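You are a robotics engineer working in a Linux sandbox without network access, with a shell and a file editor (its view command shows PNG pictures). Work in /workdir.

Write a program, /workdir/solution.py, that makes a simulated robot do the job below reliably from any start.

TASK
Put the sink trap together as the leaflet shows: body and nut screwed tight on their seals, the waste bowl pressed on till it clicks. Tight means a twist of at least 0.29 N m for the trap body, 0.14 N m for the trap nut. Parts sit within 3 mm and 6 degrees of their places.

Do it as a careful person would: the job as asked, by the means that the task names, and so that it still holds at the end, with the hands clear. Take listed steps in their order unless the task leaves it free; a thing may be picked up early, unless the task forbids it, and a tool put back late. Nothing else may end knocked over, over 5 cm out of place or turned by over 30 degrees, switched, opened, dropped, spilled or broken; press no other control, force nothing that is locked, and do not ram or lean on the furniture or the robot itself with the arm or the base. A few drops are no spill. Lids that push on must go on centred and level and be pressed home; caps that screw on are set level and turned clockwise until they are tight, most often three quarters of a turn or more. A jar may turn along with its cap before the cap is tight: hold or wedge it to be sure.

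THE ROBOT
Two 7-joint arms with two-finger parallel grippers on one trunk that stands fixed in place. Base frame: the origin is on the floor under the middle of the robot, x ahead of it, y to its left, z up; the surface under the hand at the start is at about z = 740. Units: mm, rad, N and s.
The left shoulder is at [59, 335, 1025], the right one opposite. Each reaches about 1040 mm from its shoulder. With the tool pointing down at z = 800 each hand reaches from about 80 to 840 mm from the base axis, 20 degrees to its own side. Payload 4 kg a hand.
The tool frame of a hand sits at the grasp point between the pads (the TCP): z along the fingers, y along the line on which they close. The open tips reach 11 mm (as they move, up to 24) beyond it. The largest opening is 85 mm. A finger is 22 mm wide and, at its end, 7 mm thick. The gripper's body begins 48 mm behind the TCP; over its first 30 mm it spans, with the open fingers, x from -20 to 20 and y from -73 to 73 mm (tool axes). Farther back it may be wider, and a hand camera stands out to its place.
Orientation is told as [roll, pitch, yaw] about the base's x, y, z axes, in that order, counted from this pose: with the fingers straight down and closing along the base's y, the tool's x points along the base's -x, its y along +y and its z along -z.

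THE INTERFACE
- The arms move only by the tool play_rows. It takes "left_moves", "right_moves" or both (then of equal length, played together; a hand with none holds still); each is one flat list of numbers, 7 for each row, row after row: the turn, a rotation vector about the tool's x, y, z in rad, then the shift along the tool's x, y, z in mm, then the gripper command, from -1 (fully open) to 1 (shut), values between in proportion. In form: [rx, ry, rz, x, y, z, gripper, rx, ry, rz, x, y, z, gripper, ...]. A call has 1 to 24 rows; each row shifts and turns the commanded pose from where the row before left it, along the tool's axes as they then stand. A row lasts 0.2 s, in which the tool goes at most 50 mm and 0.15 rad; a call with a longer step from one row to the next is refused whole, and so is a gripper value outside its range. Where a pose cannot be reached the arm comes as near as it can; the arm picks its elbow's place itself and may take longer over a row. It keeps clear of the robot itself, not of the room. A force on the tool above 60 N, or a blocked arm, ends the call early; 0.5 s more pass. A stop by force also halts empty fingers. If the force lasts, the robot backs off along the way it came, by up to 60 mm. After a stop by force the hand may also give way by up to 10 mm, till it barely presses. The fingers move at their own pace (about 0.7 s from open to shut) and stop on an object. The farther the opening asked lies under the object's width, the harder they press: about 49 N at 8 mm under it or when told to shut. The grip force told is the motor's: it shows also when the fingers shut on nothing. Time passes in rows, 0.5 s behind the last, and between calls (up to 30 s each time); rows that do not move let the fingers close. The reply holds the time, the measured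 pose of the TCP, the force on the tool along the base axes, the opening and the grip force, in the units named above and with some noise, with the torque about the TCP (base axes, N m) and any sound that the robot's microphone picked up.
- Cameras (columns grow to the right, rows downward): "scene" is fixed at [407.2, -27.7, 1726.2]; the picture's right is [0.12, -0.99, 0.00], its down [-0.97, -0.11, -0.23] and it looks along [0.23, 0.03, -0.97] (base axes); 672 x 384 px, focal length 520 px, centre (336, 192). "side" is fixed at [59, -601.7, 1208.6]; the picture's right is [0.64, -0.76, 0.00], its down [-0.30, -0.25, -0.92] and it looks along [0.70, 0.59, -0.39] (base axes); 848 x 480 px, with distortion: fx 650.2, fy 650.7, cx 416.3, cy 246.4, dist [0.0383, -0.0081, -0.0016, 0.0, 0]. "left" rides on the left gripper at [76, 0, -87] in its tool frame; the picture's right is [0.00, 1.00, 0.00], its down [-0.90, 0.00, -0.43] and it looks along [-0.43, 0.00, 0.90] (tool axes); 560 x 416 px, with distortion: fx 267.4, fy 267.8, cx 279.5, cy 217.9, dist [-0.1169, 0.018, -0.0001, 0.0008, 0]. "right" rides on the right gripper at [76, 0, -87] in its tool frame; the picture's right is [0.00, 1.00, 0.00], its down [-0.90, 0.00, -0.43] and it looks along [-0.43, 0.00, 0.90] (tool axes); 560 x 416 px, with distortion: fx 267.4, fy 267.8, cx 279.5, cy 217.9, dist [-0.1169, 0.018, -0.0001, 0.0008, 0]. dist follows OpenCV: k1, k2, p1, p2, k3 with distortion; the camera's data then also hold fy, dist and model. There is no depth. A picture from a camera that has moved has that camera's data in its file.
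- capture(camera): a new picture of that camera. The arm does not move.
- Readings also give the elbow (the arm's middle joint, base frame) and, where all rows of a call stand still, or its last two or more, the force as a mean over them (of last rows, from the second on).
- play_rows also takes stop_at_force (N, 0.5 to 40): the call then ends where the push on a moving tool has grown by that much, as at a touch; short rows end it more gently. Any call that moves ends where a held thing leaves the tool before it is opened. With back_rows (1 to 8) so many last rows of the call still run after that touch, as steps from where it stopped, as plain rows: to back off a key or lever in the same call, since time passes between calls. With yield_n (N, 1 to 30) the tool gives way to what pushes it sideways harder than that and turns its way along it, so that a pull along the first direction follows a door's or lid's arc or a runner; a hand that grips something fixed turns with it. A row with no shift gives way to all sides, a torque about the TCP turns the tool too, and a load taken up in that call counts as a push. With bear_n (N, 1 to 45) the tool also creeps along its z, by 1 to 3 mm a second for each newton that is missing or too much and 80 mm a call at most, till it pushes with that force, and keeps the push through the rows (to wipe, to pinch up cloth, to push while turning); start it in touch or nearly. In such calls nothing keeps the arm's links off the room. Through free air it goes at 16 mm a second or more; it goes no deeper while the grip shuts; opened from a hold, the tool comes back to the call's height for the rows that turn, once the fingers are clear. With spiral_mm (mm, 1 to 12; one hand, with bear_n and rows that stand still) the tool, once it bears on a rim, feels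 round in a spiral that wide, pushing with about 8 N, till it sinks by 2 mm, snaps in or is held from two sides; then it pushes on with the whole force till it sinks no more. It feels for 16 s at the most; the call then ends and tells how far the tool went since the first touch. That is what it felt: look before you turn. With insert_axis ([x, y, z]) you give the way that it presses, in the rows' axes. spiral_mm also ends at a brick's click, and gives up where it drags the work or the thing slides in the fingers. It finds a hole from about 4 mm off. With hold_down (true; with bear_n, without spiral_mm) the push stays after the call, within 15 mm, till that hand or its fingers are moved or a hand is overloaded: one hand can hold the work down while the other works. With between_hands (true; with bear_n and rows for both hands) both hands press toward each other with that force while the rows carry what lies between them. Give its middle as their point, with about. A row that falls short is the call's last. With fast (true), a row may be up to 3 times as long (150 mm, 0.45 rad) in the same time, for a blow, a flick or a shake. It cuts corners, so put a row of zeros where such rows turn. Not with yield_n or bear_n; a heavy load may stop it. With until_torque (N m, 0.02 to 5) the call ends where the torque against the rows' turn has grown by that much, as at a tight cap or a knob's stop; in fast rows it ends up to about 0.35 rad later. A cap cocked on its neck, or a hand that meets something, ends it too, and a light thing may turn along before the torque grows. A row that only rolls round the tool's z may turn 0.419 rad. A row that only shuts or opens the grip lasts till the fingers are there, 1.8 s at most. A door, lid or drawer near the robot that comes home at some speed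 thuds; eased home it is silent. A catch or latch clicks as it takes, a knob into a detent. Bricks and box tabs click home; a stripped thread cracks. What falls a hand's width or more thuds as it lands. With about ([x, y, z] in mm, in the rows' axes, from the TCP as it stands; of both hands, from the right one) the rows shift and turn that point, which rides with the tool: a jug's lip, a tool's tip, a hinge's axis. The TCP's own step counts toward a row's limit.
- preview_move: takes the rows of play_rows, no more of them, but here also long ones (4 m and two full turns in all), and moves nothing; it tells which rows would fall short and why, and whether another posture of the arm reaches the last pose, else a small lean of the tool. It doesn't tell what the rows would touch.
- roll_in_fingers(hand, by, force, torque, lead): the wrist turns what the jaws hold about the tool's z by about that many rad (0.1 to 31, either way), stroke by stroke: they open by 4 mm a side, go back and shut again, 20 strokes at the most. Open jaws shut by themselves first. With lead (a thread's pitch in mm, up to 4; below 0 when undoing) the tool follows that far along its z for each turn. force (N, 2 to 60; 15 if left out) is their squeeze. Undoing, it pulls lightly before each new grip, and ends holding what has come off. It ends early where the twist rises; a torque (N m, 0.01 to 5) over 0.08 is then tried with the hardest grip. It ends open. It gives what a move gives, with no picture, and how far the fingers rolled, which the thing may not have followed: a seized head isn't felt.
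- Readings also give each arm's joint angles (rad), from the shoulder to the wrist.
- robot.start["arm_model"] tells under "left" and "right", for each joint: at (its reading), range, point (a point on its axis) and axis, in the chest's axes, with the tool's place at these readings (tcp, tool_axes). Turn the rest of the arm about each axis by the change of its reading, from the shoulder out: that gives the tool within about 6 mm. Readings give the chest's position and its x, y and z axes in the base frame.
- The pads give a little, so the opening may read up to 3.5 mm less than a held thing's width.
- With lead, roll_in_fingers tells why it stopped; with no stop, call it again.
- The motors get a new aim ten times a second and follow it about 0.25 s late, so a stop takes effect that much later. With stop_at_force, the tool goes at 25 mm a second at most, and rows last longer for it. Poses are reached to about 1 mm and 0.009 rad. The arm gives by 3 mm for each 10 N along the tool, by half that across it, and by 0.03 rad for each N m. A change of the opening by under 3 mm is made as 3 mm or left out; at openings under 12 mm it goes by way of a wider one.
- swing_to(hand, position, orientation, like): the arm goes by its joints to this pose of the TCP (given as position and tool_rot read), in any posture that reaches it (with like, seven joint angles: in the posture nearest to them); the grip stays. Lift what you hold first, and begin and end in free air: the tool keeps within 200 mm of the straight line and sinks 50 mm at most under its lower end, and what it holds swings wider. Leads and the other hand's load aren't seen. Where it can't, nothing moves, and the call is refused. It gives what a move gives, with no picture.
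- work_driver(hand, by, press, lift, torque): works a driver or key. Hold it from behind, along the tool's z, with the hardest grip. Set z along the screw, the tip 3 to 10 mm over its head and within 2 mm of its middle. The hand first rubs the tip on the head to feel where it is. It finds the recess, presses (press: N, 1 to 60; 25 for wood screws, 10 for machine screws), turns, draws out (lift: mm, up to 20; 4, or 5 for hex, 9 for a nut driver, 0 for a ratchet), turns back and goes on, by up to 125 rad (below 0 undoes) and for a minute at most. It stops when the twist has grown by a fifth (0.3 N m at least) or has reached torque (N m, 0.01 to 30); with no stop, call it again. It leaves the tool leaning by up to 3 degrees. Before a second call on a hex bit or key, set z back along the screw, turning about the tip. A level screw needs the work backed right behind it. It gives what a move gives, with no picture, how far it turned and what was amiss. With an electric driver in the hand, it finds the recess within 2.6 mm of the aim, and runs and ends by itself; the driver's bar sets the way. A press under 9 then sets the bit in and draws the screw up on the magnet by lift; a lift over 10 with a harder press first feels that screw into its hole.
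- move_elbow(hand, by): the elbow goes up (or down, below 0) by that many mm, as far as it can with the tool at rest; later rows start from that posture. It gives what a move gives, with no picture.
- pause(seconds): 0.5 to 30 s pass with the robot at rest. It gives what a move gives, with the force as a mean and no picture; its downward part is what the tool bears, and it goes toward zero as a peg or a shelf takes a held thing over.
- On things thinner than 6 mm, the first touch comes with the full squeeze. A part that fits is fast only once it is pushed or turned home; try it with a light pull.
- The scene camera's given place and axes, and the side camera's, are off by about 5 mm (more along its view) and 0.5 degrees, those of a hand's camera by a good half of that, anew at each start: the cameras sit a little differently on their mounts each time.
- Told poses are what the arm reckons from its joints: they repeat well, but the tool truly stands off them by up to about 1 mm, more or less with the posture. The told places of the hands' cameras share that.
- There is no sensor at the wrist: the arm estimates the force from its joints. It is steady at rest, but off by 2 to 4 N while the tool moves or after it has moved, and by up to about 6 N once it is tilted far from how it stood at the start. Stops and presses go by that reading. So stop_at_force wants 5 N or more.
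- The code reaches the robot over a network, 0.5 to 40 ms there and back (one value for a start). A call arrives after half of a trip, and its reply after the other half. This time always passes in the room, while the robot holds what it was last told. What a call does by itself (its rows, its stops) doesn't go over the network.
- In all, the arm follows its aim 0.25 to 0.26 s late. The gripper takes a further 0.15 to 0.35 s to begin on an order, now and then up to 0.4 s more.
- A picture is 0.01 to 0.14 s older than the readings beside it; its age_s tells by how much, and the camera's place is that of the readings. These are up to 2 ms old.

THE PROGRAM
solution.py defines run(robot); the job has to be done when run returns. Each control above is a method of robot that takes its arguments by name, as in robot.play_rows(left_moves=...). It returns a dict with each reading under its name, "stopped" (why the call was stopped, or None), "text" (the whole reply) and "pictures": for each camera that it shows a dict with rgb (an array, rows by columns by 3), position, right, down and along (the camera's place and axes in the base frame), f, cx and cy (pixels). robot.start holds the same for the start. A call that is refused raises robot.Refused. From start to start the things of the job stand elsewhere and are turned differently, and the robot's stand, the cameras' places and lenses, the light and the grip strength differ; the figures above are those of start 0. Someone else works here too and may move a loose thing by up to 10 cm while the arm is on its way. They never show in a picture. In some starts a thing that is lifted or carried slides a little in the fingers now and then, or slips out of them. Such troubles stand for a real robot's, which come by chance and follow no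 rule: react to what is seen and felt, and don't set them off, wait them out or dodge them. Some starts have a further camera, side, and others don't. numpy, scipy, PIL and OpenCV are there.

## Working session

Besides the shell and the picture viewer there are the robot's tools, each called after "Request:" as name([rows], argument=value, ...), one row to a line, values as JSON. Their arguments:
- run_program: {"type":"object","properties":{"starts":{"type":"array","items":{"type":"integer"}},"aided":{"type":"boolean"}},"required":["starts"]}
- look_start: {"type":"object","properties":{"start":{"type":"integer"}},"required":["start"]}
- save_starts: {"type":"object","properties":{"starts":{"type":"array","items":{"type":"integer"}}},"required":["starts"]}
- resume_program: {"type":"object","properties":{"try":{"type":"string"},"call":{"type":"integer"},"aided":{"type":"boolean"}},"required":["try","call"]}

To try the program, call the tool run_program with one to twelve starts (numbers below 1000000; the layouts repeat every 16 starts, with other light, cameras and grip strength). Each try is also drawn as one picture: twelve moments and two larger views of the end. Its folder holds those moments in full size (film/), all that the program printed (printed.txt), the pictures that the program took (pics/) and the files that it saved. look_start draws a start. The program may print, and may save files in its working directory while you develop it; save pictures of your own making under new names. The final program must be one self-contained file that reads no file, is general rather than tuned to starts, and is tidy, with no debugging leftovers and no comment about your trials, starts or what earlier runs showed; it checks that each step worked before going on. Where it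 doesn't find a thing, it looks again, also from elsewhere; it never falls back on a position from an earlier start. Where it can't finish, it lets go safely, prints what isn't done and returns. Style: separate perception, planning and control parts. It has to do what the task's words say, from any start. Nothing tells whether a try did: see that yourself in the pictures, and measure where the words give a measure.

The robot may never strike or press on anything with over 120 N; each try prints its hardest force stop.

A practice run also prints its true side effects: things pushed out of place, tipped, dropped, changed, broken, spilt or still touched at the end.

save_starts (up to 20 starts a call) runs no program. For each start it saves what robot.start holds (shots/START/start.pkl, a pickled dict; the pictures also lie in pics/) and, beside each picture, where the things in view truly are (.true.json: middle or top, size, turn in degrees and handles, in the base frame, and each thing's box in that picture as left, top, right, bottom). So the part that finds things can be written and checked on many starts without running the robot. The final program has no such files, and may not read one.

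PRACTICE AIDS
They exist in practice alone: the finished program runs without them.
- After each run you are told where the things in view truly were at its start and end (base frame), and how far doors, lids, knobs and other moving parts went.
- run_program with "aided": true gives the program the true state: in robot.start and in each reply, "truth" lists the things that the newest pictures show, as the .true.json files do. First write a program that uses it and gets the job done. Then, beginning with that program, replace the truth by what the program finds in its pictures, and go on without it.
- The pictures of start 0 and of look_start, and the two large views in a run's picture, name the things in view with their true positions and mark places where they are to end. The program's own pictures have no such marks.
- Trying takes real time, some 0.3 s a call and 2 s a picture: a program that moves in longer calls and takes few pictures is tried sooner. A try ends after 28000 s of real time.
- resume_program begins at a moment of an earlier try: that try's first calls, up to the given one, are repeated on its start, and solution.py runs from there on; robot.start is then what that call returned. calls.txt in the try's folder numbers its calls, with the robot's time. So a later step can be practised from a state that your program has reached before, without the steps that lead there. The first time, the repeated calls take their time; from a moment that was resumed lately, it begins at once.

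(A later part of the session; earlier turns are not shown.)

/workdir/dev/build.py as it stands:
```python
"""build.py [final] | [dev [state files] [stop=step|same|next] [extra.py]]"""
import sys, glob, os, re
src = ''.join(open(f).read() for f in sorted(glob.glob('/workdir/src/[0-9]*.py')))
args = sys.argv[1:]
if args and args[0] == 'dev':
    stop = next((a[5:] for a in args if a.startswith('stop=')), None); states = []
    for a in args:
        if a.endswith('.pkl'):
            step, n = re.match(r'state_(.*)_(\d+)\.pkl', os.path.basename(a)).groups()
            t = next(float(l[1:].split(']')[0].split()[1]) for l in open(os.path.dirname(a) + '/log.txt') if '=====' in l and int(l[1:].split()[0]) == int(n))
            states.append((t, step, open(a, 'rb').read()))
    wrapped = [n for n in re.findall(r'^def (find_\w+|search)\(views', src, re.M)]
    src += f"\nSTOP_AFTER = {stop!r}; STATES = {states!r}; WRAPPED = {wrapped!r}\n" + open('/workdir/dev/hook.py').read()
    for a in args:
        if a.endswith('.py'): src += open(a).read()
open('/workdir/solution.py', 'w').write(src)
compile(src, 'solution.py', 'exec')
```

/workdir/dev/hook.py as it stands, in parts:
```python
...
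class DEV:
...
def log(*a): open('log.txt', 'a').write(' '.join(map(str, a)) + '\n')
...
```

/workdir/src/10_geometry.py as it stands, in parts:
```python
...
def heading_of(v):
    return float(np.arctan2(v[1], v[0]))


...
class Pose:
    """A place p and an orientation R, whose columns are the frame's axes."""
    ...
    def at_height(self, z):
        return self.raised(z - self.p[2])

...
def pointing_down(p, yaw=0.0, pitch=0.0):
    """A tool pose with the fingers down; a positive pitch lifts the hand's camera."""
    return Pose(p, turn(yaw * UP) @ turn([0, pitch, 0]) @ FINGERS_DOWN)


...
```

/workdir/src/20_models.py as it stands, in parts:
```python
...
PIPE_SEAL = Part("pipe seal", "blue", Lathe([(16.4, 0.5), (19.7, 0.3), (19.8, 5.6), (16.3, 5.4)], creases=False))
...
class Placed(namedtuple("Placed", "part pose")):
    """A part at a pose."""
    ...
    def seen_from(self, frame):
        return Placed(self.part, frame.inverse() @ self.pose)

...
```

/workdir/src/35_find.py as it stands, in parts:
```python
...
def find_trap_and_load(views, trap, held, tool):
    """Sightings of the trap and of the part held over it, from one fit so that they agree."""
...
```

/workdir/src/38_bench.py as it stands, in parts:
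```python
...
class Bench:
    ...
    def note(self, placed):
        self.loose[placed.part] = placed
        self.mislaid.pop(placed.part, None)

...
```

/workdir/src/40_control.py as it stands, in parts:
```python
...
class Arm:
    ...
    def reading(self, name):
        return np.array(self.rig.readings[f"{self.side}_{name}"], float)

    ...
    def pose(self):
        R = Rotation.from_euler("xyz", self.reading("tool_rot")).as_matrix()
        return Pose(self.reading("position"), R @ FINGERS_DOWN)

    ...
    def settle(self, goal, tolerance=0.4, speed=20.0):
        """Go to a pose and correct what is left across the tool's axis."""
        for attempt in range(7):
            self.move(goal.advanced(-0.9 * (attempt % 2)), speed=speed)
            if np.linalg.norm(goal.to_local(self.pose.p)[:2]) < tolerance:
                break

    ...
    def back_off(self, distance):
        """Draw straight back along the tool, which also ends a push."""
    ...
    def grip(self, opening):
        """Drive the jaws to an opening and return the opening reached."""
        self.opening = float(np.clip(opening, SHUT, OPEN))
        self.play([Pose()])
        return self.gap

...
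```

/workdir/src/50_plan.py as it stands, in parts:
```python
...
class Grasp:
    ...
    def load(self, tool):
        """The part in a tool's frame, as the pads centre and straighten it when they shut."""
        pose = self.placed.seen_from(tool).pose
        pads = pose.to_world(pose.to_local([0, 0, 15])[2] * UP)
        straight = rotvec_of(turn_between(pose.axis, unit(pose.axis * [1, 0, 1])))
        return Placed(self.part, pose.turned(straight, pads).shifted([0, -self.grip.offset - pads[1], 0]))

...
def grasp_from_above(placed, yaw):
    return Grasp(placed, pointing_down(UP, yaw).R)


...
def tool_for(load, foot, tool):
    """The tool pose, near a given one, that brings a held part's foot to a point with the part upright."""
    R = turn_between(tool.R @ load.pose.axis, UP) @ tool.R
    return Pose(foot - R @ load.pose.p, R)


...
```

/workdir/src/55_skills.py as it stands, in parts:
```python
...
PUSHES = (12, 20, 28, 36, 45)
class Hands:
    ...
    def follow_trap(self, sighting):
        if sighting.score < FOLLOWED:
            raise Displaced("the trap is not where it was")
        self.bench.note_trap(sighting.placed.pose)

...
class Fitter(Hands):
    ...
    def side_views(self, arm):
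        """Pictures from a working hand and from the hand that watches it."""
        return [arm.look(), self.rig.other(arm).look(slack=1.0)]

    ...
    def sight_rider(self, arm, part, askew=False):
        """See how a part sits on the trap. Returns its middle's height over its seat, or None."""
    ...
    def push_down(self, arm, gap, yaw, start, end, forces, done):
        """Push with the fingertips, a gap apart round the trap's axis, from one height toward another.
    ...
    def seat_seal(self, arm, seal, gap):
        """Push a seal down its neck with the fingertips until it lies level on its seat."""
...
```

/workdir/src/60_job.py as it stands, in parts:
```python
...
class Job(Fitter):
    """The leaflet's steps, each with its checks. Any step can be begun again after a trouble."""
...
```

View /workdir/view/a.png

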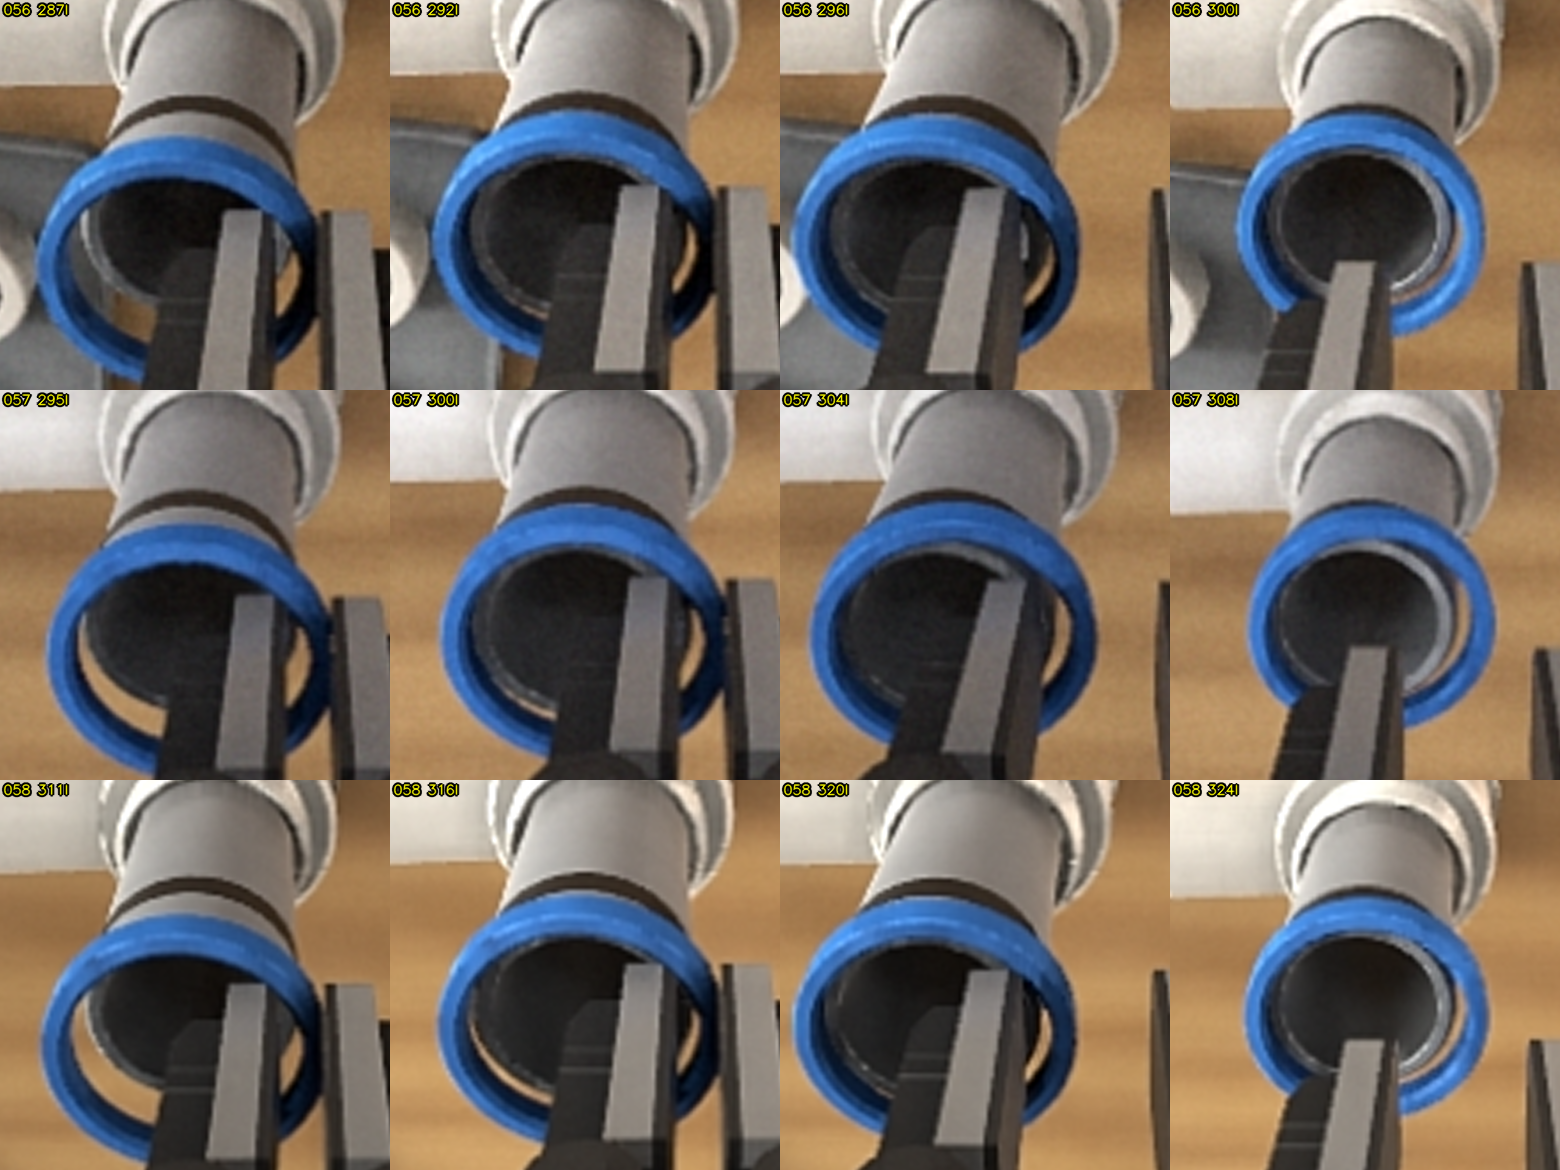

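```bash
cd /workdir; cat > dev/x_common.py <<'EOF'

import os, json
def _param(default):
    try:
        Q = json.load(open('/workdir/dev/queue.json')); p = Q.pop(0); json.dump(Q, open('/workdir/dev/queue.json', 'w'))
    except Exception as e:
        log('no queue', repr(e)[:80]); p = default[int.from_bytes(os.urandom(2), 'big') % len(default)]
    log('PARAM', p); return p
def _setup(robot, part=PIPE_SEAL):
    job = Job(robot); arm = job.left; b = job.bench
    b.loose.pop(part, None)
    g = grasp_from_above(Placed(part, Pose([0, 0, 0])), 0.0)
    arm.grasp = g; arm.load = g.load(g.pose)
    return job, arm, b
def _seeload(job, arm):
    trap, held = find_trap_and_load(job.side_views(arm), job.bench.trap, arm.held, arm.pose)
    job.follow_trap(trap); arm.load = held.placed.seen_from(arm.pose)
    d = held.placed.pose.p - trap.placed.pose.p
    log('@  held', (d - [0, 0, trap.placed.part.height]).round(2).tolist(), 'tips', round(arm.fingertips - job.bench.top, 2)); return d
def _rider(job, arm, part, tag):
    a = job.sight_rider(arm, part); b = job.bench
    if a is None: log('@ ', tag, 'not seen'); return
    p = b.loose[part]; t = DEV.truth.get(part.name, {})
    log('@ ', tag, (p.middle - b.base.p - [0, 0, b.trap.part.height]).round(2).tolist(), 'tilt', round(np.degrees(p.pose.tilt), 1), 'to', round(np.degrees(heading_of(p.pose.axis))), 'true', t.get('centre'), t.get('tilt'))
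def _force(job, arm, tag):
    log('@ ', tag, 'pos', arm.pose.p.round(2).tolist(), 'tips', round(arm.fingertips - job.bench.top, 2), 'F', arm.reading('wrist_force').round(1).tolist(), 'gap', arm.gap)
EOF
cat > dev/x_seal2.py <<'EOF'

def _run(robot):
    job, arm, b = _setup(robot)
    P = _param([dict(bias=[0, 0], h=1.0), dict(bias=[0, 1], h=1.0), dict(bias=[0, -1], h=1.0)]); bias = np.array([*P['bias'], 0.0])
    for attempt in range(6):
        d = _seeload(job, arm)
        if attempt and np.linalg.norm((d - bias)[:2]) < 0.35: break
        foot = b.base.at_height(b.top + P['h']).p + bias
        arm.settle(tool_for(arm.load, foot, pointing_down(foot)), tolerance=0.3)
    _force(job, arm, 'over')
    b.note(arm.held); arm.load = None
    arm.grip(18); _force(job, arm, 'opened')
    arm.back_off(25); _rider(job, arm, PIPE_SEAL, 'released')
    def done():
        _force(job, arm, '  push'); return arm.fingertips < b.top + 1.0
    ok = job.push_down(arm, P.get('gap', 27.0), P.get('yaw', 0.0), b.top + 9, b.top - 1, PUSHES, done)
    arm.back_off(30); _rider(job, arm, PIPE_SEAL, 'flush' if ok else 'NOT FLUSH')
    if ok: job.seat_seal(arm, PIPE_SEAL, 34.3); log('@  SEATED')
EOF
cat > dev/q.sh <<'EOF'
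#!/bin/bash
# q.sh n : the experiment lines of the last n runs
cd /workdir; for r in $(ls runs | tail -$1); do echo "== $r"; grep -E "^(@|PARAM|no queue)|TROUBLE|>>>|INJECT" runs/$r/log.txt | cut -c1-200; done
EOF
chmod +x dev/q.sh
echo '[{"bias":[0,0],"h":1.0},{"bias":[0,1.0],"h":1.0},{"bias":[0,-1.0],"h":1.0}]' > dev/queue.json
S="runs/055_start105/state_fit_pipe_seal_286.pkl runs/055_start104/state_fit_pipe_seal_294.pkl runs/055_start107/state_fit_pipe_seal_310.pkl"; python3 dev/build.py dev $S dev/x_common.py dev/x_seal2.py
```

```text
(no output)
```

Request:
resume_program(try="055_start105", call=281, aided=true)

```text
start 105: the program ran to its end; ended at 503 s after 34 calls; force stops 0; side effects: none; picture: runs/059_start105/film.png
truly, at the start (base frame, mm): trap cup middle [587.0, 71.0, 767.0], turned 73.0 degrees; cup seal middle [547.0, 267.0, 754.0], turned -77.0 degrees; dip pipe middle [648.0, 276.0, 794.0], turned -77.0 degrees; pipe seal middle [526.0, 361.0, 755.0], turned -77.0 degrees; waste strainer middle [636.0, -116.0, 752.0], turned -97.0 degrees; waste stopper middle [529.0, -198.0, 760.0], turned -97.0 degrees; trap body middle [619.0, 366.0, 781.0], turned -77.0 degrees; trap nut middle [541.0, -102.0, 755.0], turned -97.0 degrees; waste bowl middle [625.0, -208.0, 765.0], turned -97.0 degrees; parts tray middle [583.0, 325.0, 746.0], turned -77.0 degrees; parts tray middle [583.0, -156.0, 746.0], turned -97.0 degrees
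truly, at the end (base frame, mm): trap cup middle [420.0, 0.0, 767.0], turned 69.0 degrees; cup seal middle [421.0, -1.0, 779.0], turned -87.0 degrees; dip pipe middle [420.0, -1.0, 861.0], turned -78.0 degrees; pipe seal middle [420.0, -1.0, 858.0], turned -78.0 degrees; waste strainer middle [636.0, -116.0, 752.0], turned -97.0 degrees; waste stopper middle [529.0, -198.0, 760.0], turned -97.0 degrees; trap body middle [420.0, -14.0, 818.0], turned -89.0 degrees; trap nut middle [541.0, -102.0, 755.0], turned -97.0 degrees; waste bowl middle [625.0, -208.0, 765.0], turned -97.0 degrees; parts tray middle [583.0, -156.0, 746.0], turned -97.0 degrees; parts tray middle [583.0, 325.0, 746.0], turned -77.0 degrees
```

Request:
resume_program(try="055_start104", call=289, aided=true)

```text
start 104: the program ran to its end; ended at 499 s after 53 calls; force stops 0; side effects: none; picture: runs/060_start104/film.png
truly, at the start (base frame, mm): trap cup middle [632.0, -28.0, 767.0], turned -149.0 degrees; cup seal middle [571.0, 190.0, 754.0], turned -109.0 degrees; dip pipe middle [662.0, 145.0, 794.0], turned -109.0 degrees; pipe seal middle [602.0, 281.0, 755.0], turned -109.0 degrees; waste strainer middle [678.0, -196.0, 752.0], turned -85.0 degrees; waste stopper middle [590.0, -297.0, 760.0], turned -85.0 degrees; trap body middle [684.0, 237.0, 781.0], turned -109.0 degrees; trap nut middle [582.0, -201.0, 755.0], turned -85.0 degrees; waste bowl middle [686.0, -287.0, 765.0], turned -85.0 degrees; parts tray middle [634.0, -245.0, 746.0], turned -85.0 degrees; parts tray middle [632.0, 220.0, 746.0], turned -109.0 degrees
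truly, at the end (base frame, mm): trap cup middle [421.0, 0.0, 767.0], turned -126.0 degrees; cup seal middle [422.0, 0.0, 779.0], turned -85.0 degrees; dip pipe middle [421.0, 0.0, 861.0], turned -109.0 degrees; pipe seal middle [421.0, 0.0, 858.0], turned -110.0 degrees; waste strainer middle [678.0, -196.0, 752.0], turned -85.0 degrees; waste stopper middle [590.0, -297.0, 760.0], turned -85.0 degrees; trap body middle [421.0, -14.0, 818.0], turned -89.0 degrees; trap nut middle [582.0, -201.0, 755.0], turned -85.0 degrees; waste bowl middle [686.0, -287.0, 765.0], turned -85.0 degrees; parts tray middle [634.0, -245.0, 746.0], turned -85.0 degrees; parts tray middle [632.0, 220.0, 746.0], turned -109.0 degrees
```

Request:
resume_program(try="055_start107", call=305, aided=true)

```text
start 107: the program ran to its end; ended at 550 s after 62 calls; force stops 0; side effects: none; picture: runs/061_start107/film.png
truly, at the start (base frame, mm): trap cup middle [652.0, 49.0, 767.0], turned -21.0 degrees; cup seal middle [647.0, 170.0, 754.0], turned -95.0 degrees; dip pipe middle [745.0, 147.0, 794.0], turned -95.0 degrees; pipe seal middle [655.0, 265.0, 755.0], turned -95.0 degrees; waste strainer middle [738.0, -168.0, 752.0], turned -84.0 degrees; waste stopper middle [652.0, -271.0, 760.0], turned -84.0 degrees; trap body middle [746.0, 242.0, 781.0], turned -95.0 degrees; trap nut middle [642.0, -175.0, 755.0], turned -84.0 degrees; waste bowl middle [747.0, -259.0, 765.0], turned -84.0 degrees; parts tray middle [695.0, -218.0, 746.0], turned -84.0 degrees
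truly, at the end (base frame, mm): trap cup middle [421.0, 0.0, 767.0], turned -12.0 degrees; cup seal middle [421.0, 0.0, 779.0], turned -89.0 degrees; dip pipe middle [421.0, 0.0, 861.0], turned -97.0 degrees; pipe seal middle [421.0, 0.0, 858.0], turned -89.0 degrees; waste strainer middle [738.0, -168.0, 752.0], turned -84.0 degrees; waste stopper middle [652.0, -271.0, 760.0], turned -84.0 degrees; trap body middle [421.0, -14.0, 818.0], turned -89.0 degrees; trap nut middle [642.0, -175.0, 755.0], turned -84.0 degrees; waste bowl middle [747.0, -259.0, 765.0], turned -84.0 degrees; parts tray middle [695.0, -218.0, 746.0], turned -84.0 degrees; parts tray middle [699.0, 213.0, 746.0], turned -95.0 degrees
```

```bash
cd /workdir; dev/q.sh 3
```

```text
== 059_start105
PARAM {'bias': [0, 0], 'h': 1.0}
@  held [-0.12, 0.03, 5.63] tips 6.94
@  held [0.08, -0.08, 0.15] tips 2.14
@  over pos [420.1, 15.6, 937.4] tips 2.14 F [0.0, 3.0, 3.2] gap 6.8
@  opened pos [420.2, 15.4, 937.8] tips 2.61 F [-0.1, 3.0, 3.2] gap 17.9
@  released [0.2, -0.12, 0.54] tilt 4.3 to -101 true [420.0, 0.0, 912.0] 4
@    push pos [420.5, -0.9, 936.8] tips 2.09 F [0.5, 3.4, 11.6] gap 27.4
@    push pos [421.0, -1.7, 934.4] tips -0.29 F [-3.2, 4.2, 20.3] gap 27.7
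@  flush [0.5, -0.7, -3.5] tilt 1.1 to -146 true [420.0, -1.0, 908.0] 1
@  SEATED
== 060_start104
PARAM {'bias': [0, 1.0], 'h': 1.0}
@  held [0.21, 1.1, 3.99] tips 4.94
@  held [0.95, 0.45, 1.64] tips 2.63
@  held [-0.39, 0.32, 1.79] tips 2.83
@  held [0.13, 0.86, 1.58] tips 2.53
@  over pos [421.4, 16.8, 937.8] tips 2.53 F [-0.5, 0.0, 0.1] gap 7.3
@  opened pos [421.3, 16.9, 936.8] tips 1.61 F [-0.5, -0.1, -0.4] gap 18.1
@  released [0.19, 0.4, 0.51] tilt 1.4 to -73 true [421.0, 0.0, 912.0] 1
@    push pos [421.1, -1.0, 934.6] tips -0.12 F [-2.0, 2.0, 11.7] gap 27.3
@  flush [0.5, -0.58, -3.07] tilt 1.3 to -76 true [421.0, -1.0, 908.0] 0
@  SEATED
== 061_start107
PARAM {'bias': [0, -1.0], 'h': 1.0}
@  held [-0.07, -0.41, 5.17] tips 6.14
@  held [-0.41, -1.01, 1.34] tips 2.45
@  held [-0.17, -0.37, 0.68] tips 1.34
@  held [0.26, -1.4, 2.03] tips 2.94
@  held [-0.3, -0.75, 1.77] tips 2.64
@  held [-0.43, -1.07, 0.91] tips 1.43
@  over pos [420.4, 14.1, 938.0] tips 2.74 F [-0.4, 0.7, 0.8] gap 7.2
@  opened pos [420.4, 14.2, 938.1] tips 2.91 F [-0.4, 0.3, 0.9] gap 18.0
@  released [0.45, -0.35, -0.58] tilt 10.4 to -48 true [421.0, -1.0, 911.0] 10
@    push pos [419.7, 0.4, 938.5] tips 3.8 F [-1.3, 2.5, 10.7] gap 27.5
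@    push pos [420.6, -1.5, 934.3] tips -0.37 F [-2.3, 2.7, 20.2] gap 28.0
@  flush [0.16, 0.04, -4.16] tilt 2.8 to 111 true [421.0, 0.0, 907.0] 2
@  SEATED
```

```bash
cd /workdir; echo '[{"bias":[0,1.7],"h":1.0},{"bias":[0,2.5],"h":1.0},{"bias":[1.7,0],"h":1.0},{"bias":[0,-1.8],"h":1.0}]' > dev/queue.json
```

```text
(no output)
```

Request:
resume_program(try="055_start105", call=281, aided=true)

```text
start 105: the program ran to its end; ended at 482 s after 18 calls; force stops 0; side effects: none; picture: runs/062_start105/film.png
truly, at the start (base frame, mm): trap cup middle [587.0, 71.0, 767.0], turned 73.0 degrees; cup seal middle [547.0, 267.0, 754.0], turned -77.0 degrees; dip pipe middle [648.0, 276.0, 794.0], turned -77.0 degrees; pipe seal middle [526.0, 361.0, 755.0], turned -77.0 degrees; waste strainer middle [636.0, -116.0, 752.0], turned -97.0 degrees; waste stopper middle [529.0, -198.0, 760.0], turned -97.0 degrees; trap body middle [619.0, 366.0, 781.0], turned -77.0 degrees; trap nut middle [541.0, -102.0, 755.0], turned -97.0 degrees; waste bowl middle [625.0, -208.0, 765.0], turned -97.0 degrees; parts tray middle [583.0, 325.0, 746.0], turned -77.0 degrees; parts tray middle [583.0, -156.0, 746.0], turned -97.0 degrees
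truly, at the end (base frame, mm): trap cup middle [418.0, 17.0, 767.0], turned 65.0 degrees; cup seal middle [419.0, 16.0, 779.0], turned -91.0 degrees; dip pipe middle [418.0, 17.0, 861.0], turned -78.0 degrees; pipe seal middle [418.0, 19.0, 912.0], turned -78.0 degrees; waste strainer middle [636.0, -116.0, 752.0], turned -97.0 degrees; waste stopper middle [529.0, -198.0, 760.0], turned -97.0 degrees; trap body middle [418.0, 4.0, 818.0], turned -93.0 degrees; trap nut middle [541.0, -102.0, 755.0], turned -97.0 degrees; waste bowl middle [625.0, -208.0, 765.0], turned -97.0 degrees; parts tray middle [583.0, -156.0, 746.0], turned -97.0 degrees; parts tray middle [583.0, 325.0, 746.0], turned -77.0 degrees
    a = job.sight_rider(arm, part); b = job.bench
  File "solution.py", line 1730, in sight_rider
    self.follow_trap(trap)
    ~~~~~~~~~~~~~~~~^^^^^^
  File "solution.py", line 1688, in follow_trap
    raise Displaced("the trap is not where it was")
<run_path>.Displaced: the trap is not where it was
```

Request:
resume_program(try="055_start104", call=289, aided=true)

```text
start 104: the program ran to its end; ended at 478 s after 33 calls; force stops 0; side effects: none; picture: runs/063_start104/film.png
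truly, at the start (base frame, mm): trap cup middle [632.0, -28.0, 767.0], turned -149.0 degrees; cup seal middle [571.0, 190.0, 754.0], turned -109.0 degrees; dip pipe middle [662.0, 145.0, 794.0], turned -109.0 degrees; pipe seal middle [602.0, 281.0, 755.0], turned -109.0 degrees; waste strainer middle [678.0, -196.0, 752.0], turned -85.0 degrees; waste stopper middle [590.0, -297.0, 760.0], turned -85.0 degrees; trap body middle [684.0, 237.0, 781.0], turned -109.0 degrees; trap nut middle [582.0, -201.0, 755.0], turned -85.0 degrees; waste bowl middle [686.0, -287.0, 765.0], turned -85.0 degrees; parts tray middle [634.0, -245.0, 746.0], turned -85.0 degrees; parts tray middle [632.0, 220.0, 746.0], turned -109.0 degrees
truly, at the end (base frame, mm): trap cup middle [421.0, 0.0, 767.0], turned -126.0 degrees; cup seal middle [422.0, 0.0, 779.0], turned -85.0 degrees; dip pipe middle [421.0, -1.0, 861.0], turned -109.0 degrees; pipe seal middle [421.0, 3.0, 908.0], turned -113.0 degrees; waste strainer middle [678.0, -196.0, 752.0], turned -85.0 degrees; waste stopper middle [590.0, -297.0, 760.0], turned -85.0 degrees; trap body middle [421.0, -14.0, 818.0], turned -89.0 degrees; trap nut middle [582.0, -201.0, 755.0], turned -85.0 degrees; waste bowl middle [686.0, -287.0, 765.0], turned -85.0 degrees; parts tray middle [634.0, -245.0, 746.0], turned -85.0 degrees; parts tray middle [632.0, 220.0, 746.0], turned -109.0 degrees
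           ~~~~~~~~~~~~~^^^^^^^^^^^^^^^^^^^^^^
  File "solution.py", line 1832, in seat_seal
    above, placed = self.height_over_seat(arm, seal), bench.loose[seal]
                    ~~~~~~~~~~~~~~~~~~~~~^^^^^^^^^^^
  File "solution.py", line 1739, in height_over_seat
    raise Trouble(f"the {part.name} does not sit on the trap as it should")
<run_path>.Trouble: the pipe seal does not sit on the trap as it should
```

Request:
resume_program(try="055_start107", call=305, aided=true)

```text
start 107: the program ran to its end; ended at 554 s after 56 calls; force stops 0; side effects: none; picture: runs/064_start107/film.png
truly, at the start (base frame, mm): trap cup middle [652.0, 49.0, 767.0], turned -21.0 degrees; cup seal middle [647.0, 170.0, 754.0], turned -95.0 degrees; dip pipe middle [745.0, 147.0, 794.0], turned -95.0 degrees; pipe seal middle [655.0, 265.0, 755.0], turned -95.0 degrees; waste strainer middle [738.0, -168.0, 752.0], turned -84.0 degrees; waste stopper middle [652.0, -271.0, 760.0], turned -84.0 degrees; trap body middle [746.0, 242.0, 781.0], turned -95.0 degrees; trap nut middle [642.0, -175.0, 755.0], turned -84.0 degrees; waste bowl middle [747.0, -259.0, 765.0], turned -84.0 degrees; parts tray middle [695.0, -218.0, 746.0], turned -84.0 degrees
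truly, at the end (base frame, mm): trap cup middle [421.0, -1.0, 767.0], turned -11.0 degrees; cup seal middle [421.0, -1.0, 779.0], turned -88.0 degrees; dip pipe middle [422.0, -1.0, 861.0], turned -95.0 degrees; pipe seal middle [422.0, -1.0, 858.0], turned -88.0 degrees; waste strainer middle [738.0, -168.0, 752.0], turned -84.0 degrees; waste stopper middle [652.0, -271.0, 760.0], turned -84.0 degrees; trap body middle [422.0, -14.0, 818.0], turned -88.0 degrees; trap nut middle [642.0, -175.0, 755.0], turned -84.0 degrees; waste bowl middle [747.0, -259.0, 765.0], turned -84.0 degrees; parts tray middle [695.0, -218.0, 746.0], turned -84.0 degrees; parts tray middle [699.0, 213.0, 746.0], turned -95.0 degrees
```

Request:
resume_program(try="055_start105", call=281, aided=true)

```text
start 105: the program ran to its end; ended at 504 s after 34 calls; force stops 0; side effects: none; picture: runs/065_start105/film.png
truly, at the start (base frame, mm): trap cup middle [587.0, 71.0, 767.0], turned 73.0 degrees; cup seal middle [547.0, 267.0, 754.0], turned -77.0 degrees; dip pipe middle [648.0, 276.0, 794.0], turned -77.0 degrees; pipe seal middle [526.0, 361.0, 755.0], turned -77.0 degrees; waste strainer middle [636.0, -116.0, 752.0], turned -97.0 degrees; waste stopper middle [529.0, -198.0, 760.0], turned -97.0 degrees; trap body middle [619.0, 366.0, 781.0], turned -77.0 degrees; trap nut middle [541.0, -102.0, 755.0], turned -97.0 degrees; waste bowl middle [625.0, -208.0, 765.0], turned -97.0 degrees; parts tray middle [583.0, 325.0, 746.0], turned -77.0 degrees; parts tray middle [583.0, -156.0, 746.0], turned -97.0 degrees
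truly, at the end (base frame, mm): trap cup middle [420.0, -1.0, 767.0], turned 69.0 degrees; cup seal middle [421.0, -2.0, 779.0], turned -87.0 degrees; dip pipe middle [420.0, -2.0, 861.0], turned -77.0 degrees; pipe seal middle [421.0, -2.0, 858.0], turned -77.0 degrees; waste strainer middle [636.0, -116.0, 752.0], turned -97.0 degrees; waste stopper middle [529.0, -198.0, 760.0], turned -97.0 degrees; trap body middle [421.0, -15.0, 818.0], turned -89.0 degrees; trap nut middle [541.0, -102.0, 755.0], turned -97.0 degrees; waste bowl middle [625.0, -208.0, 765.0], turned -97.0 degrees; parts tray middle [583.0, -156.0, 746.0], turned -97.0 degrees; parts tray middle [583.0, 325.0, 746.0], turned -77.0 degrees
```

```bash
cd /workdir; dev/q.sh 4
```

```text
== 062_start105
PARAM {'bias': [0, 1.7], 'h': 1.0}
@  held [-0.08, 0.05, 5.62] tips 6.94
@  held [0.19, 1.74, 0.71] tips 2.64
@  over pos [420.1, 17.4, 937.9] tips 2.64 F [1.1, 2.7, 1.3] gap 6.8
@  opened pos [420.1, 17.4, 937.8] tips 2.61 F [1.2, 2.1, 1.5] gap 17.9
@  released [0.26, 1.6, 0.37] tilt 4.8 to 104 true [420.0, 2.0, 912.0] 4
@    push pos [419.7, -2.6, 938.6] tips 3.91 F [0.5, 0.8, 11.7] gap 27.7
@    push pos [420.1, -3.9, 927.5] tips -6.7 F [1.5, 0.0, 17.5] gap 33.4
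[304  481.7] >>>     a = job.sight_rider(arm, part); b = job.bench
== 063_start104
PARAM {'bias': [0, 2.5], 'h': 1.0}
@  held [0.18, 1.11, 3.99] tips 4.94
@  held [0.41, 2.21, 1.0] tips 1.83
@  held [0.32, 2.38, 1.18] tips 2.03
@  over pos [421.6, 18.5, 937.3] tips 2.03 F [0.1, 0.0, -0.7] gap 7.3
@  opened pos [421.6, 18.5, 937.4] tips 2.21 F [0.1, -0.2, -0.7] gap 18.1
@  released [-0.37, 2.01, -2.43] tilt 29.4 to 91 true [421.0, 2.0, 908.0] 30
@    push pos [421.3, -1.3, 933.9] tips -0.8 F [-2.0, 1.0, 12.0] gap 27.5
@  flush not seen
[327  477.6] >>>            ~~~~~~~~~~~~~^^^^^^^^^^^^^^^^^^^^^^
== 064_start107
PARAM {'bias': [1.7, 0], 'h': 1.0}
@  held [-0.1, -0.42, 5.16] tips 6.14
@  held [1.43, 0.4, 1.8] tips 2.65
@  held [1.7, 0.09, 1.0] tips 1.95
@  over pos [422.1, 15.7, 937.2] tips 1.95 F [-0.8, 1.2, 0.0] gap 7.2
@  opened pos [422.0, 15.6, 937.1] tips 1.93 F [-1.1, 1.7, 0.0] gap 18.0
@  released [0.76, 0.31, -2.12] tilt 22.4 to 9 true [422.0, 0.0, 909.0] 22
@    push pos [420.0, -1.0, 938.4] tips 3.73 F [-0.7, 0.0, 12.4] gap 28.0
@    push pos [420.0, -1.9, 938.2] tips 3.57 F [-1.6, 0.7, 19.5] gap 28.5
@    push pos [420.4, -3.1, 937.8] tips 3.23 F [-3.1, 1.2, 26.6] gap 29.2
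@    push pos [419.9, -2.7, 936.7] tips 2.03 F [-4.1, 3.1, 35.4] gap 28.0
@    push pos [419.7, -2.7, 934.3] tips -0.33 F [-5.8, 5.4, 44.9] gap 28.5
@  flush [0.02, 0.16, -5.24] tilt 9.0 to 1 true [422.0, -1.0, 906.0] 9
@  SEATED
== 065_start105
PARAM {'bias': [0, -1.8], 'h': 1.0}
@  held [-0.11, 0.06, 5.65] tips 6.94
@  held [0.04, -1.83, -0.16] tips 1.84
@  over pos [420.1, 13.9, 937.1] tips 1.84 F [0.1, 1.9, 3.0] gap 6.8
@  opened pos [420.1, 13.8, 937.5] tips 2.31 F [0.1, 1.8, 3.0] gap 17.9
@  released [0.05, -0.93, -0.28] tilt 8.4 to -95 true [420.0, -1.0, 911.0] 8
@    push pos [420.2, -1.5, 935.8] tips 1.09 F [-0.7, 2.6, 13.5] gap 27.4
@    push pos [420.8, -1.8, 934.3] tips -0.39 F [-1.9, 3.8, 20.3] gap 27.7
@  flush [0.12, -0.87, -3.67] tilt 0.9 to 176 true [420.0, -1.0, 908.0] 1
@  SEATED
```

```bash
cd /workdir; for d in runs/04[2-4]_*; do [ -f $d/log.txt ] || continue; echo -n "${d#runs/}: "; sed -n '/===== fit_cup_seal/,/===== fit_body/p' $d/log.txt | grep -E "_and_load|and_rider" | sed -E 's/.*(_and_load|and_rider).*trap [0-9.]+ \[([^]]*)\].*\|\| seal [0-9.]+ \[([^]]*)\] tilt([0-9.]+).*/\1 \2 \3 \4/' | awk '{printf "%s(%.1f %.1f %.1f t%.0f) ", ($1=="_and_load"?"L":"R"), $5-$2, $6-$3, $7, $8}'; echo; done; r=runs/043_start30; a=$(grep "===== fit_body" $r/log.txt | head -1| tr -d '[' | awk '{print $1}'); awk -v b=$a '{n=$0; sub(/^\[ */,"",n); n+=0; if(n>=b-20&&n<=b) print}' $r/moves.txt | sed 's/ j\[.*//' | cut -c1-170; cat dev/ed.py
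```

```text
042_start11: L(0.3 -2.3 806.8 t1) L(0.5 -0.5 798.2 t0) R(-0.1 0.9 775.3 t2) R(-0.4 1.0 775.6 t2) 
042_start6: L(1.9 -3.0 806.9 t0) L(-0.2 0.4 798.9 t0) R(0.3 0.6 788.0 t5) R(0.6 -0.4 774.8 t2) 
043_start16: L(-3.7 -0.9 806.6 t1) L(0.3 0.0 797.9 t0) R(0.3 0.3 791.0 t3) R(0.8 -0.3 776.5 t4) 
043_start17: L(-1.3 -0.6 807.8 t2) L(0.2 0.0 798.4 t0) R(0.0 -0.7 775.3 t1) R(0.0 -0.6 776.3 t3) 
043_start18: L(1.7 1.3 808.6 t1) L(0.1 0.3 797.8 t0) R(0.5 0.6 790.9 t3) R(1.1 -0.3 775.9 t2) 
043_start19: L(-1.5 0.6 808.1 t0) L(-0.2 -0.6 797.9 t0) R(0.1 1.1 786.8 t8) R(1.0 -0.6 776.0 t2) 
043_start20: L(4.4 2.7 807.6 t1) L(0.1 0.0 797.1 t0) R(0.3 0.9 788.5 t5) R(0.9 -0.7 776.8 t2) 
043_start21: L(0.3 -2.6 807.3 t1) L(-0.8 0.2 797.8 t0) R(0.3 1.0 775.7 t3) R(0.4 1.1 775.8 t3) 
043_start23: L(2.3 -1.8 806.9 t1) L(-0.4 0.3 797.5 t1) R(0.0 0.7 789.4 t5) R(1.1 -0.3 776.5 t3) 
043_start24: L(-1.9 4.8 807.7 t0) L(0.0 0.0 798.1 t0) R(0.2 0.8 788.2 t5) R(0.5 0.1 776.0 t3) 
043_start25: L(-3.6 -0.4 808.5 t0) L(-0.1 0.1 797.5 t0) R(0.1 1.1 785.9 t8) R(0.0 1.3 776.4 t3) 
043_start29: L(1.0 -2.9 807.3 t1) L(0.1 0.3 797.2 t1) R(0.9 1.0 787.8 t6) R(1.1 -0.3 776.3 t2) 
043_start30: L(1.7 -3.0 808.6 t0) L(0.3 0.1 799.6 t0) R(0.5 0.0 790.7 t3) R(0.9 0.0 776.2 t2) 
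043_start31: L(-1.3 -4.9 808.4 t0) L(0.0 0.4 797.4 t0) R(0.1 1.1 775.8 t3) R(0.0 1.1 775.9 t3) 
044_start32: R(8.5 0.9 775.9 t20) R(8.5 -0.4 776.6 t19) R(6.8 -1.8 779.2 t20) R(6.7 -0.3 779.0 t20) R(8.3 -0.2 776.7 t19) R(8.5 2.4 775.6 t20) R(8.7 -0.2 775.9 t20) 
044_start33: L(0.2 -1.3 808.3 t2) L(-0.1 0.2 799.3 t0) R(0.4 1.1 775.2 t2) R(0.3 1.1 775.8 t3) 
044_start34: R(8.3 -8.1 783.6 t1) L(1.4 -0.3 807.9 t1) L(0.1 0.5 797.8 t1) R(2.7 -0.2 786.4 t25) R(0.5 -0.2 776.7 t2) 
044_start35: L(0.5 2.7 808.7 t0) L(-0.2 -0.5 798.1 t0) R(-0.2 0.7 786.1 t8) R(-0.2 0.3 775.8 t3) 
044_start36: L(-1.9 2.8 807.7 t0) L(0.1 0.0 797.5 t0) R(0.4 0.6 789.2 t5) R(1.0 -0.3 775.9 t3) 
044_start37: R(-5.8 -3.1 792.1 t20) 
044_start38: L(-0.6 2.0 808.0 t0) L(0.3 -0.0 798.2 t0) R(0.1 0.9 786.7 t6) R(0.3 -0.7 776.4 t2) 
044_start39: L(-0.5 1.5 808.4 t0) L(-0.8 0.0 798.8 t0) R(0.2 0.9 776.0 t3) R(0.4 1.0 776.0 t3) 
044_start42: L(2.0 -0.9 808.2 t0) L(-0.2 0.1 797.7 t0) R(-0.4 -0.2 776.3 t1) R(-0.4 -0.2 776.4 t1) 
044_start43: L(0.4 -4.6 808.4 t0) L(-0.1 0.2 797.9 t0) R(0.0 1.0 775.6 t3) R(-0.2 1.0 775.8 t3) 
044_start44: L(3.0 1.8 807.6 t1) L(-0.4 0.2 798.7 t0) R(0.0 0.9 788.1 t3) R(0.6 0.2 775.9 t2) 
044_start47: R(1.9 0.0 775.0 t0) L(0.7 0.4 809.9 t1) L(0.0 0.1 798.3 t1) R(-0.1 1.1 787.0 t6) R(0.8 -0.1 776.6 t4) 
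[ 80  182.7] play l n3  [420.2, 25.4, 824.3] [-0.007, -0.005, 0.0] F[0.3, 0.0, -0.2] T-0.15 g5.7  
[ 81  183.5] play l n1  [420.2, 26.4, 825.2] [-0.007, -0.003, 0.002] F[-0.6, 0.0, 0.3] T-0.2 g5.7  
[ 84  185.4] play l n5 {'stop_at_force': 5.0} [420.7, 26.1, 818.3] [-0.007, -0.003, 0.002] F[0.2, -0.8, 0.2] T-0.02 g5.7  
[ 85  186.5] play l n1  [420.6, 26.1, 818.3] [-0.007, -0.003, 0.002] F[0.2, -0.8, 0.1] T-0.02 g18.1  
[ 86  187.9] play l n4  [420.3, 26.2, 842.9] [-0.009, -0.005, 0.002] F[0.3, -0.9, 0.4] T-0.01 g18.1  
[ 89  189.6] play l n1  [420.1, 26.3, 842.4] [-0.007, -0.003, 0.002] F[0.2, -0.9, 0.4] T-0.01 g50.8  
[ 90  190.3] play l n1  [420.2, 26.3, 842.5] [-0.007, -0.003, -0.044] F[0.7, -0.6, 0.2] T-0.02 g50.8  
[ 91  191.7] play l n4  [420.5, -0.7, 821.2] [0.002, -0.002, -0.042] F[0.5, 0.5, 0.5] T0.12 g50.8  
[ 92  192.4] play l n1  [420.4, -0.5, 822.6] [0.0, -0.004, -0.042] F[0.3, 0.6, 0.2] T0.05 g50.8  
[ 93  195.1] play l n11 {'stop_at_force': 8.0} [421.3, -0.5, 806.0] [0.0, -0.007, -0.043] F[1.0, -1.1, 6.7] T-0.17 g51.2  
[ 94  197.7] play l n10 {'bear_n': 12} [421.0, -1.2, 801.7] [0.003, -0.002, -0.045] F[0.1, 0.1, 12.3] T-0.07 g51.7  
[ 95  198.8] play l n3  [420.6, 0.3, 805.6] [0.003, -0.002, -0.045] F[-0.7, 0.2, -1.7] T0.01 g50.8  
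[ 96  199.9] play l n1  [420.7, 0.2, 806.2] [0.003, -0.004, -0.045] F[-0.3, 0.2, -0.4] T0.01 g62.8  
[ 97  201.1] play l n3  [420.9, 0.3, 834.3] [0.002, -0.003, -0.044] F[1.4, 0.7, -0.6] T0.03 g62.8  
[100  202.4] paus r n0 {'seconds': 0.5} [421.9, -117.9, 830.4] [-0.031, 1.416, -1.606] F[1.2, -0.8, 0.6] T0.07 g85.3  
def sub(f, a, b, n=1):
    f = '/workdir/src/' + [x for x in __import__('os').listdir('/workdir/src') if x.startswith(str(f))][0] if isinstance(f, int) else f
    s = open(f).read(); assert s.count(a) >= 1, (f, a); assert n == 0 or s.count(a) == n, (s.count(a), a); open(f, 'w').write(s.replace(a, b))
```

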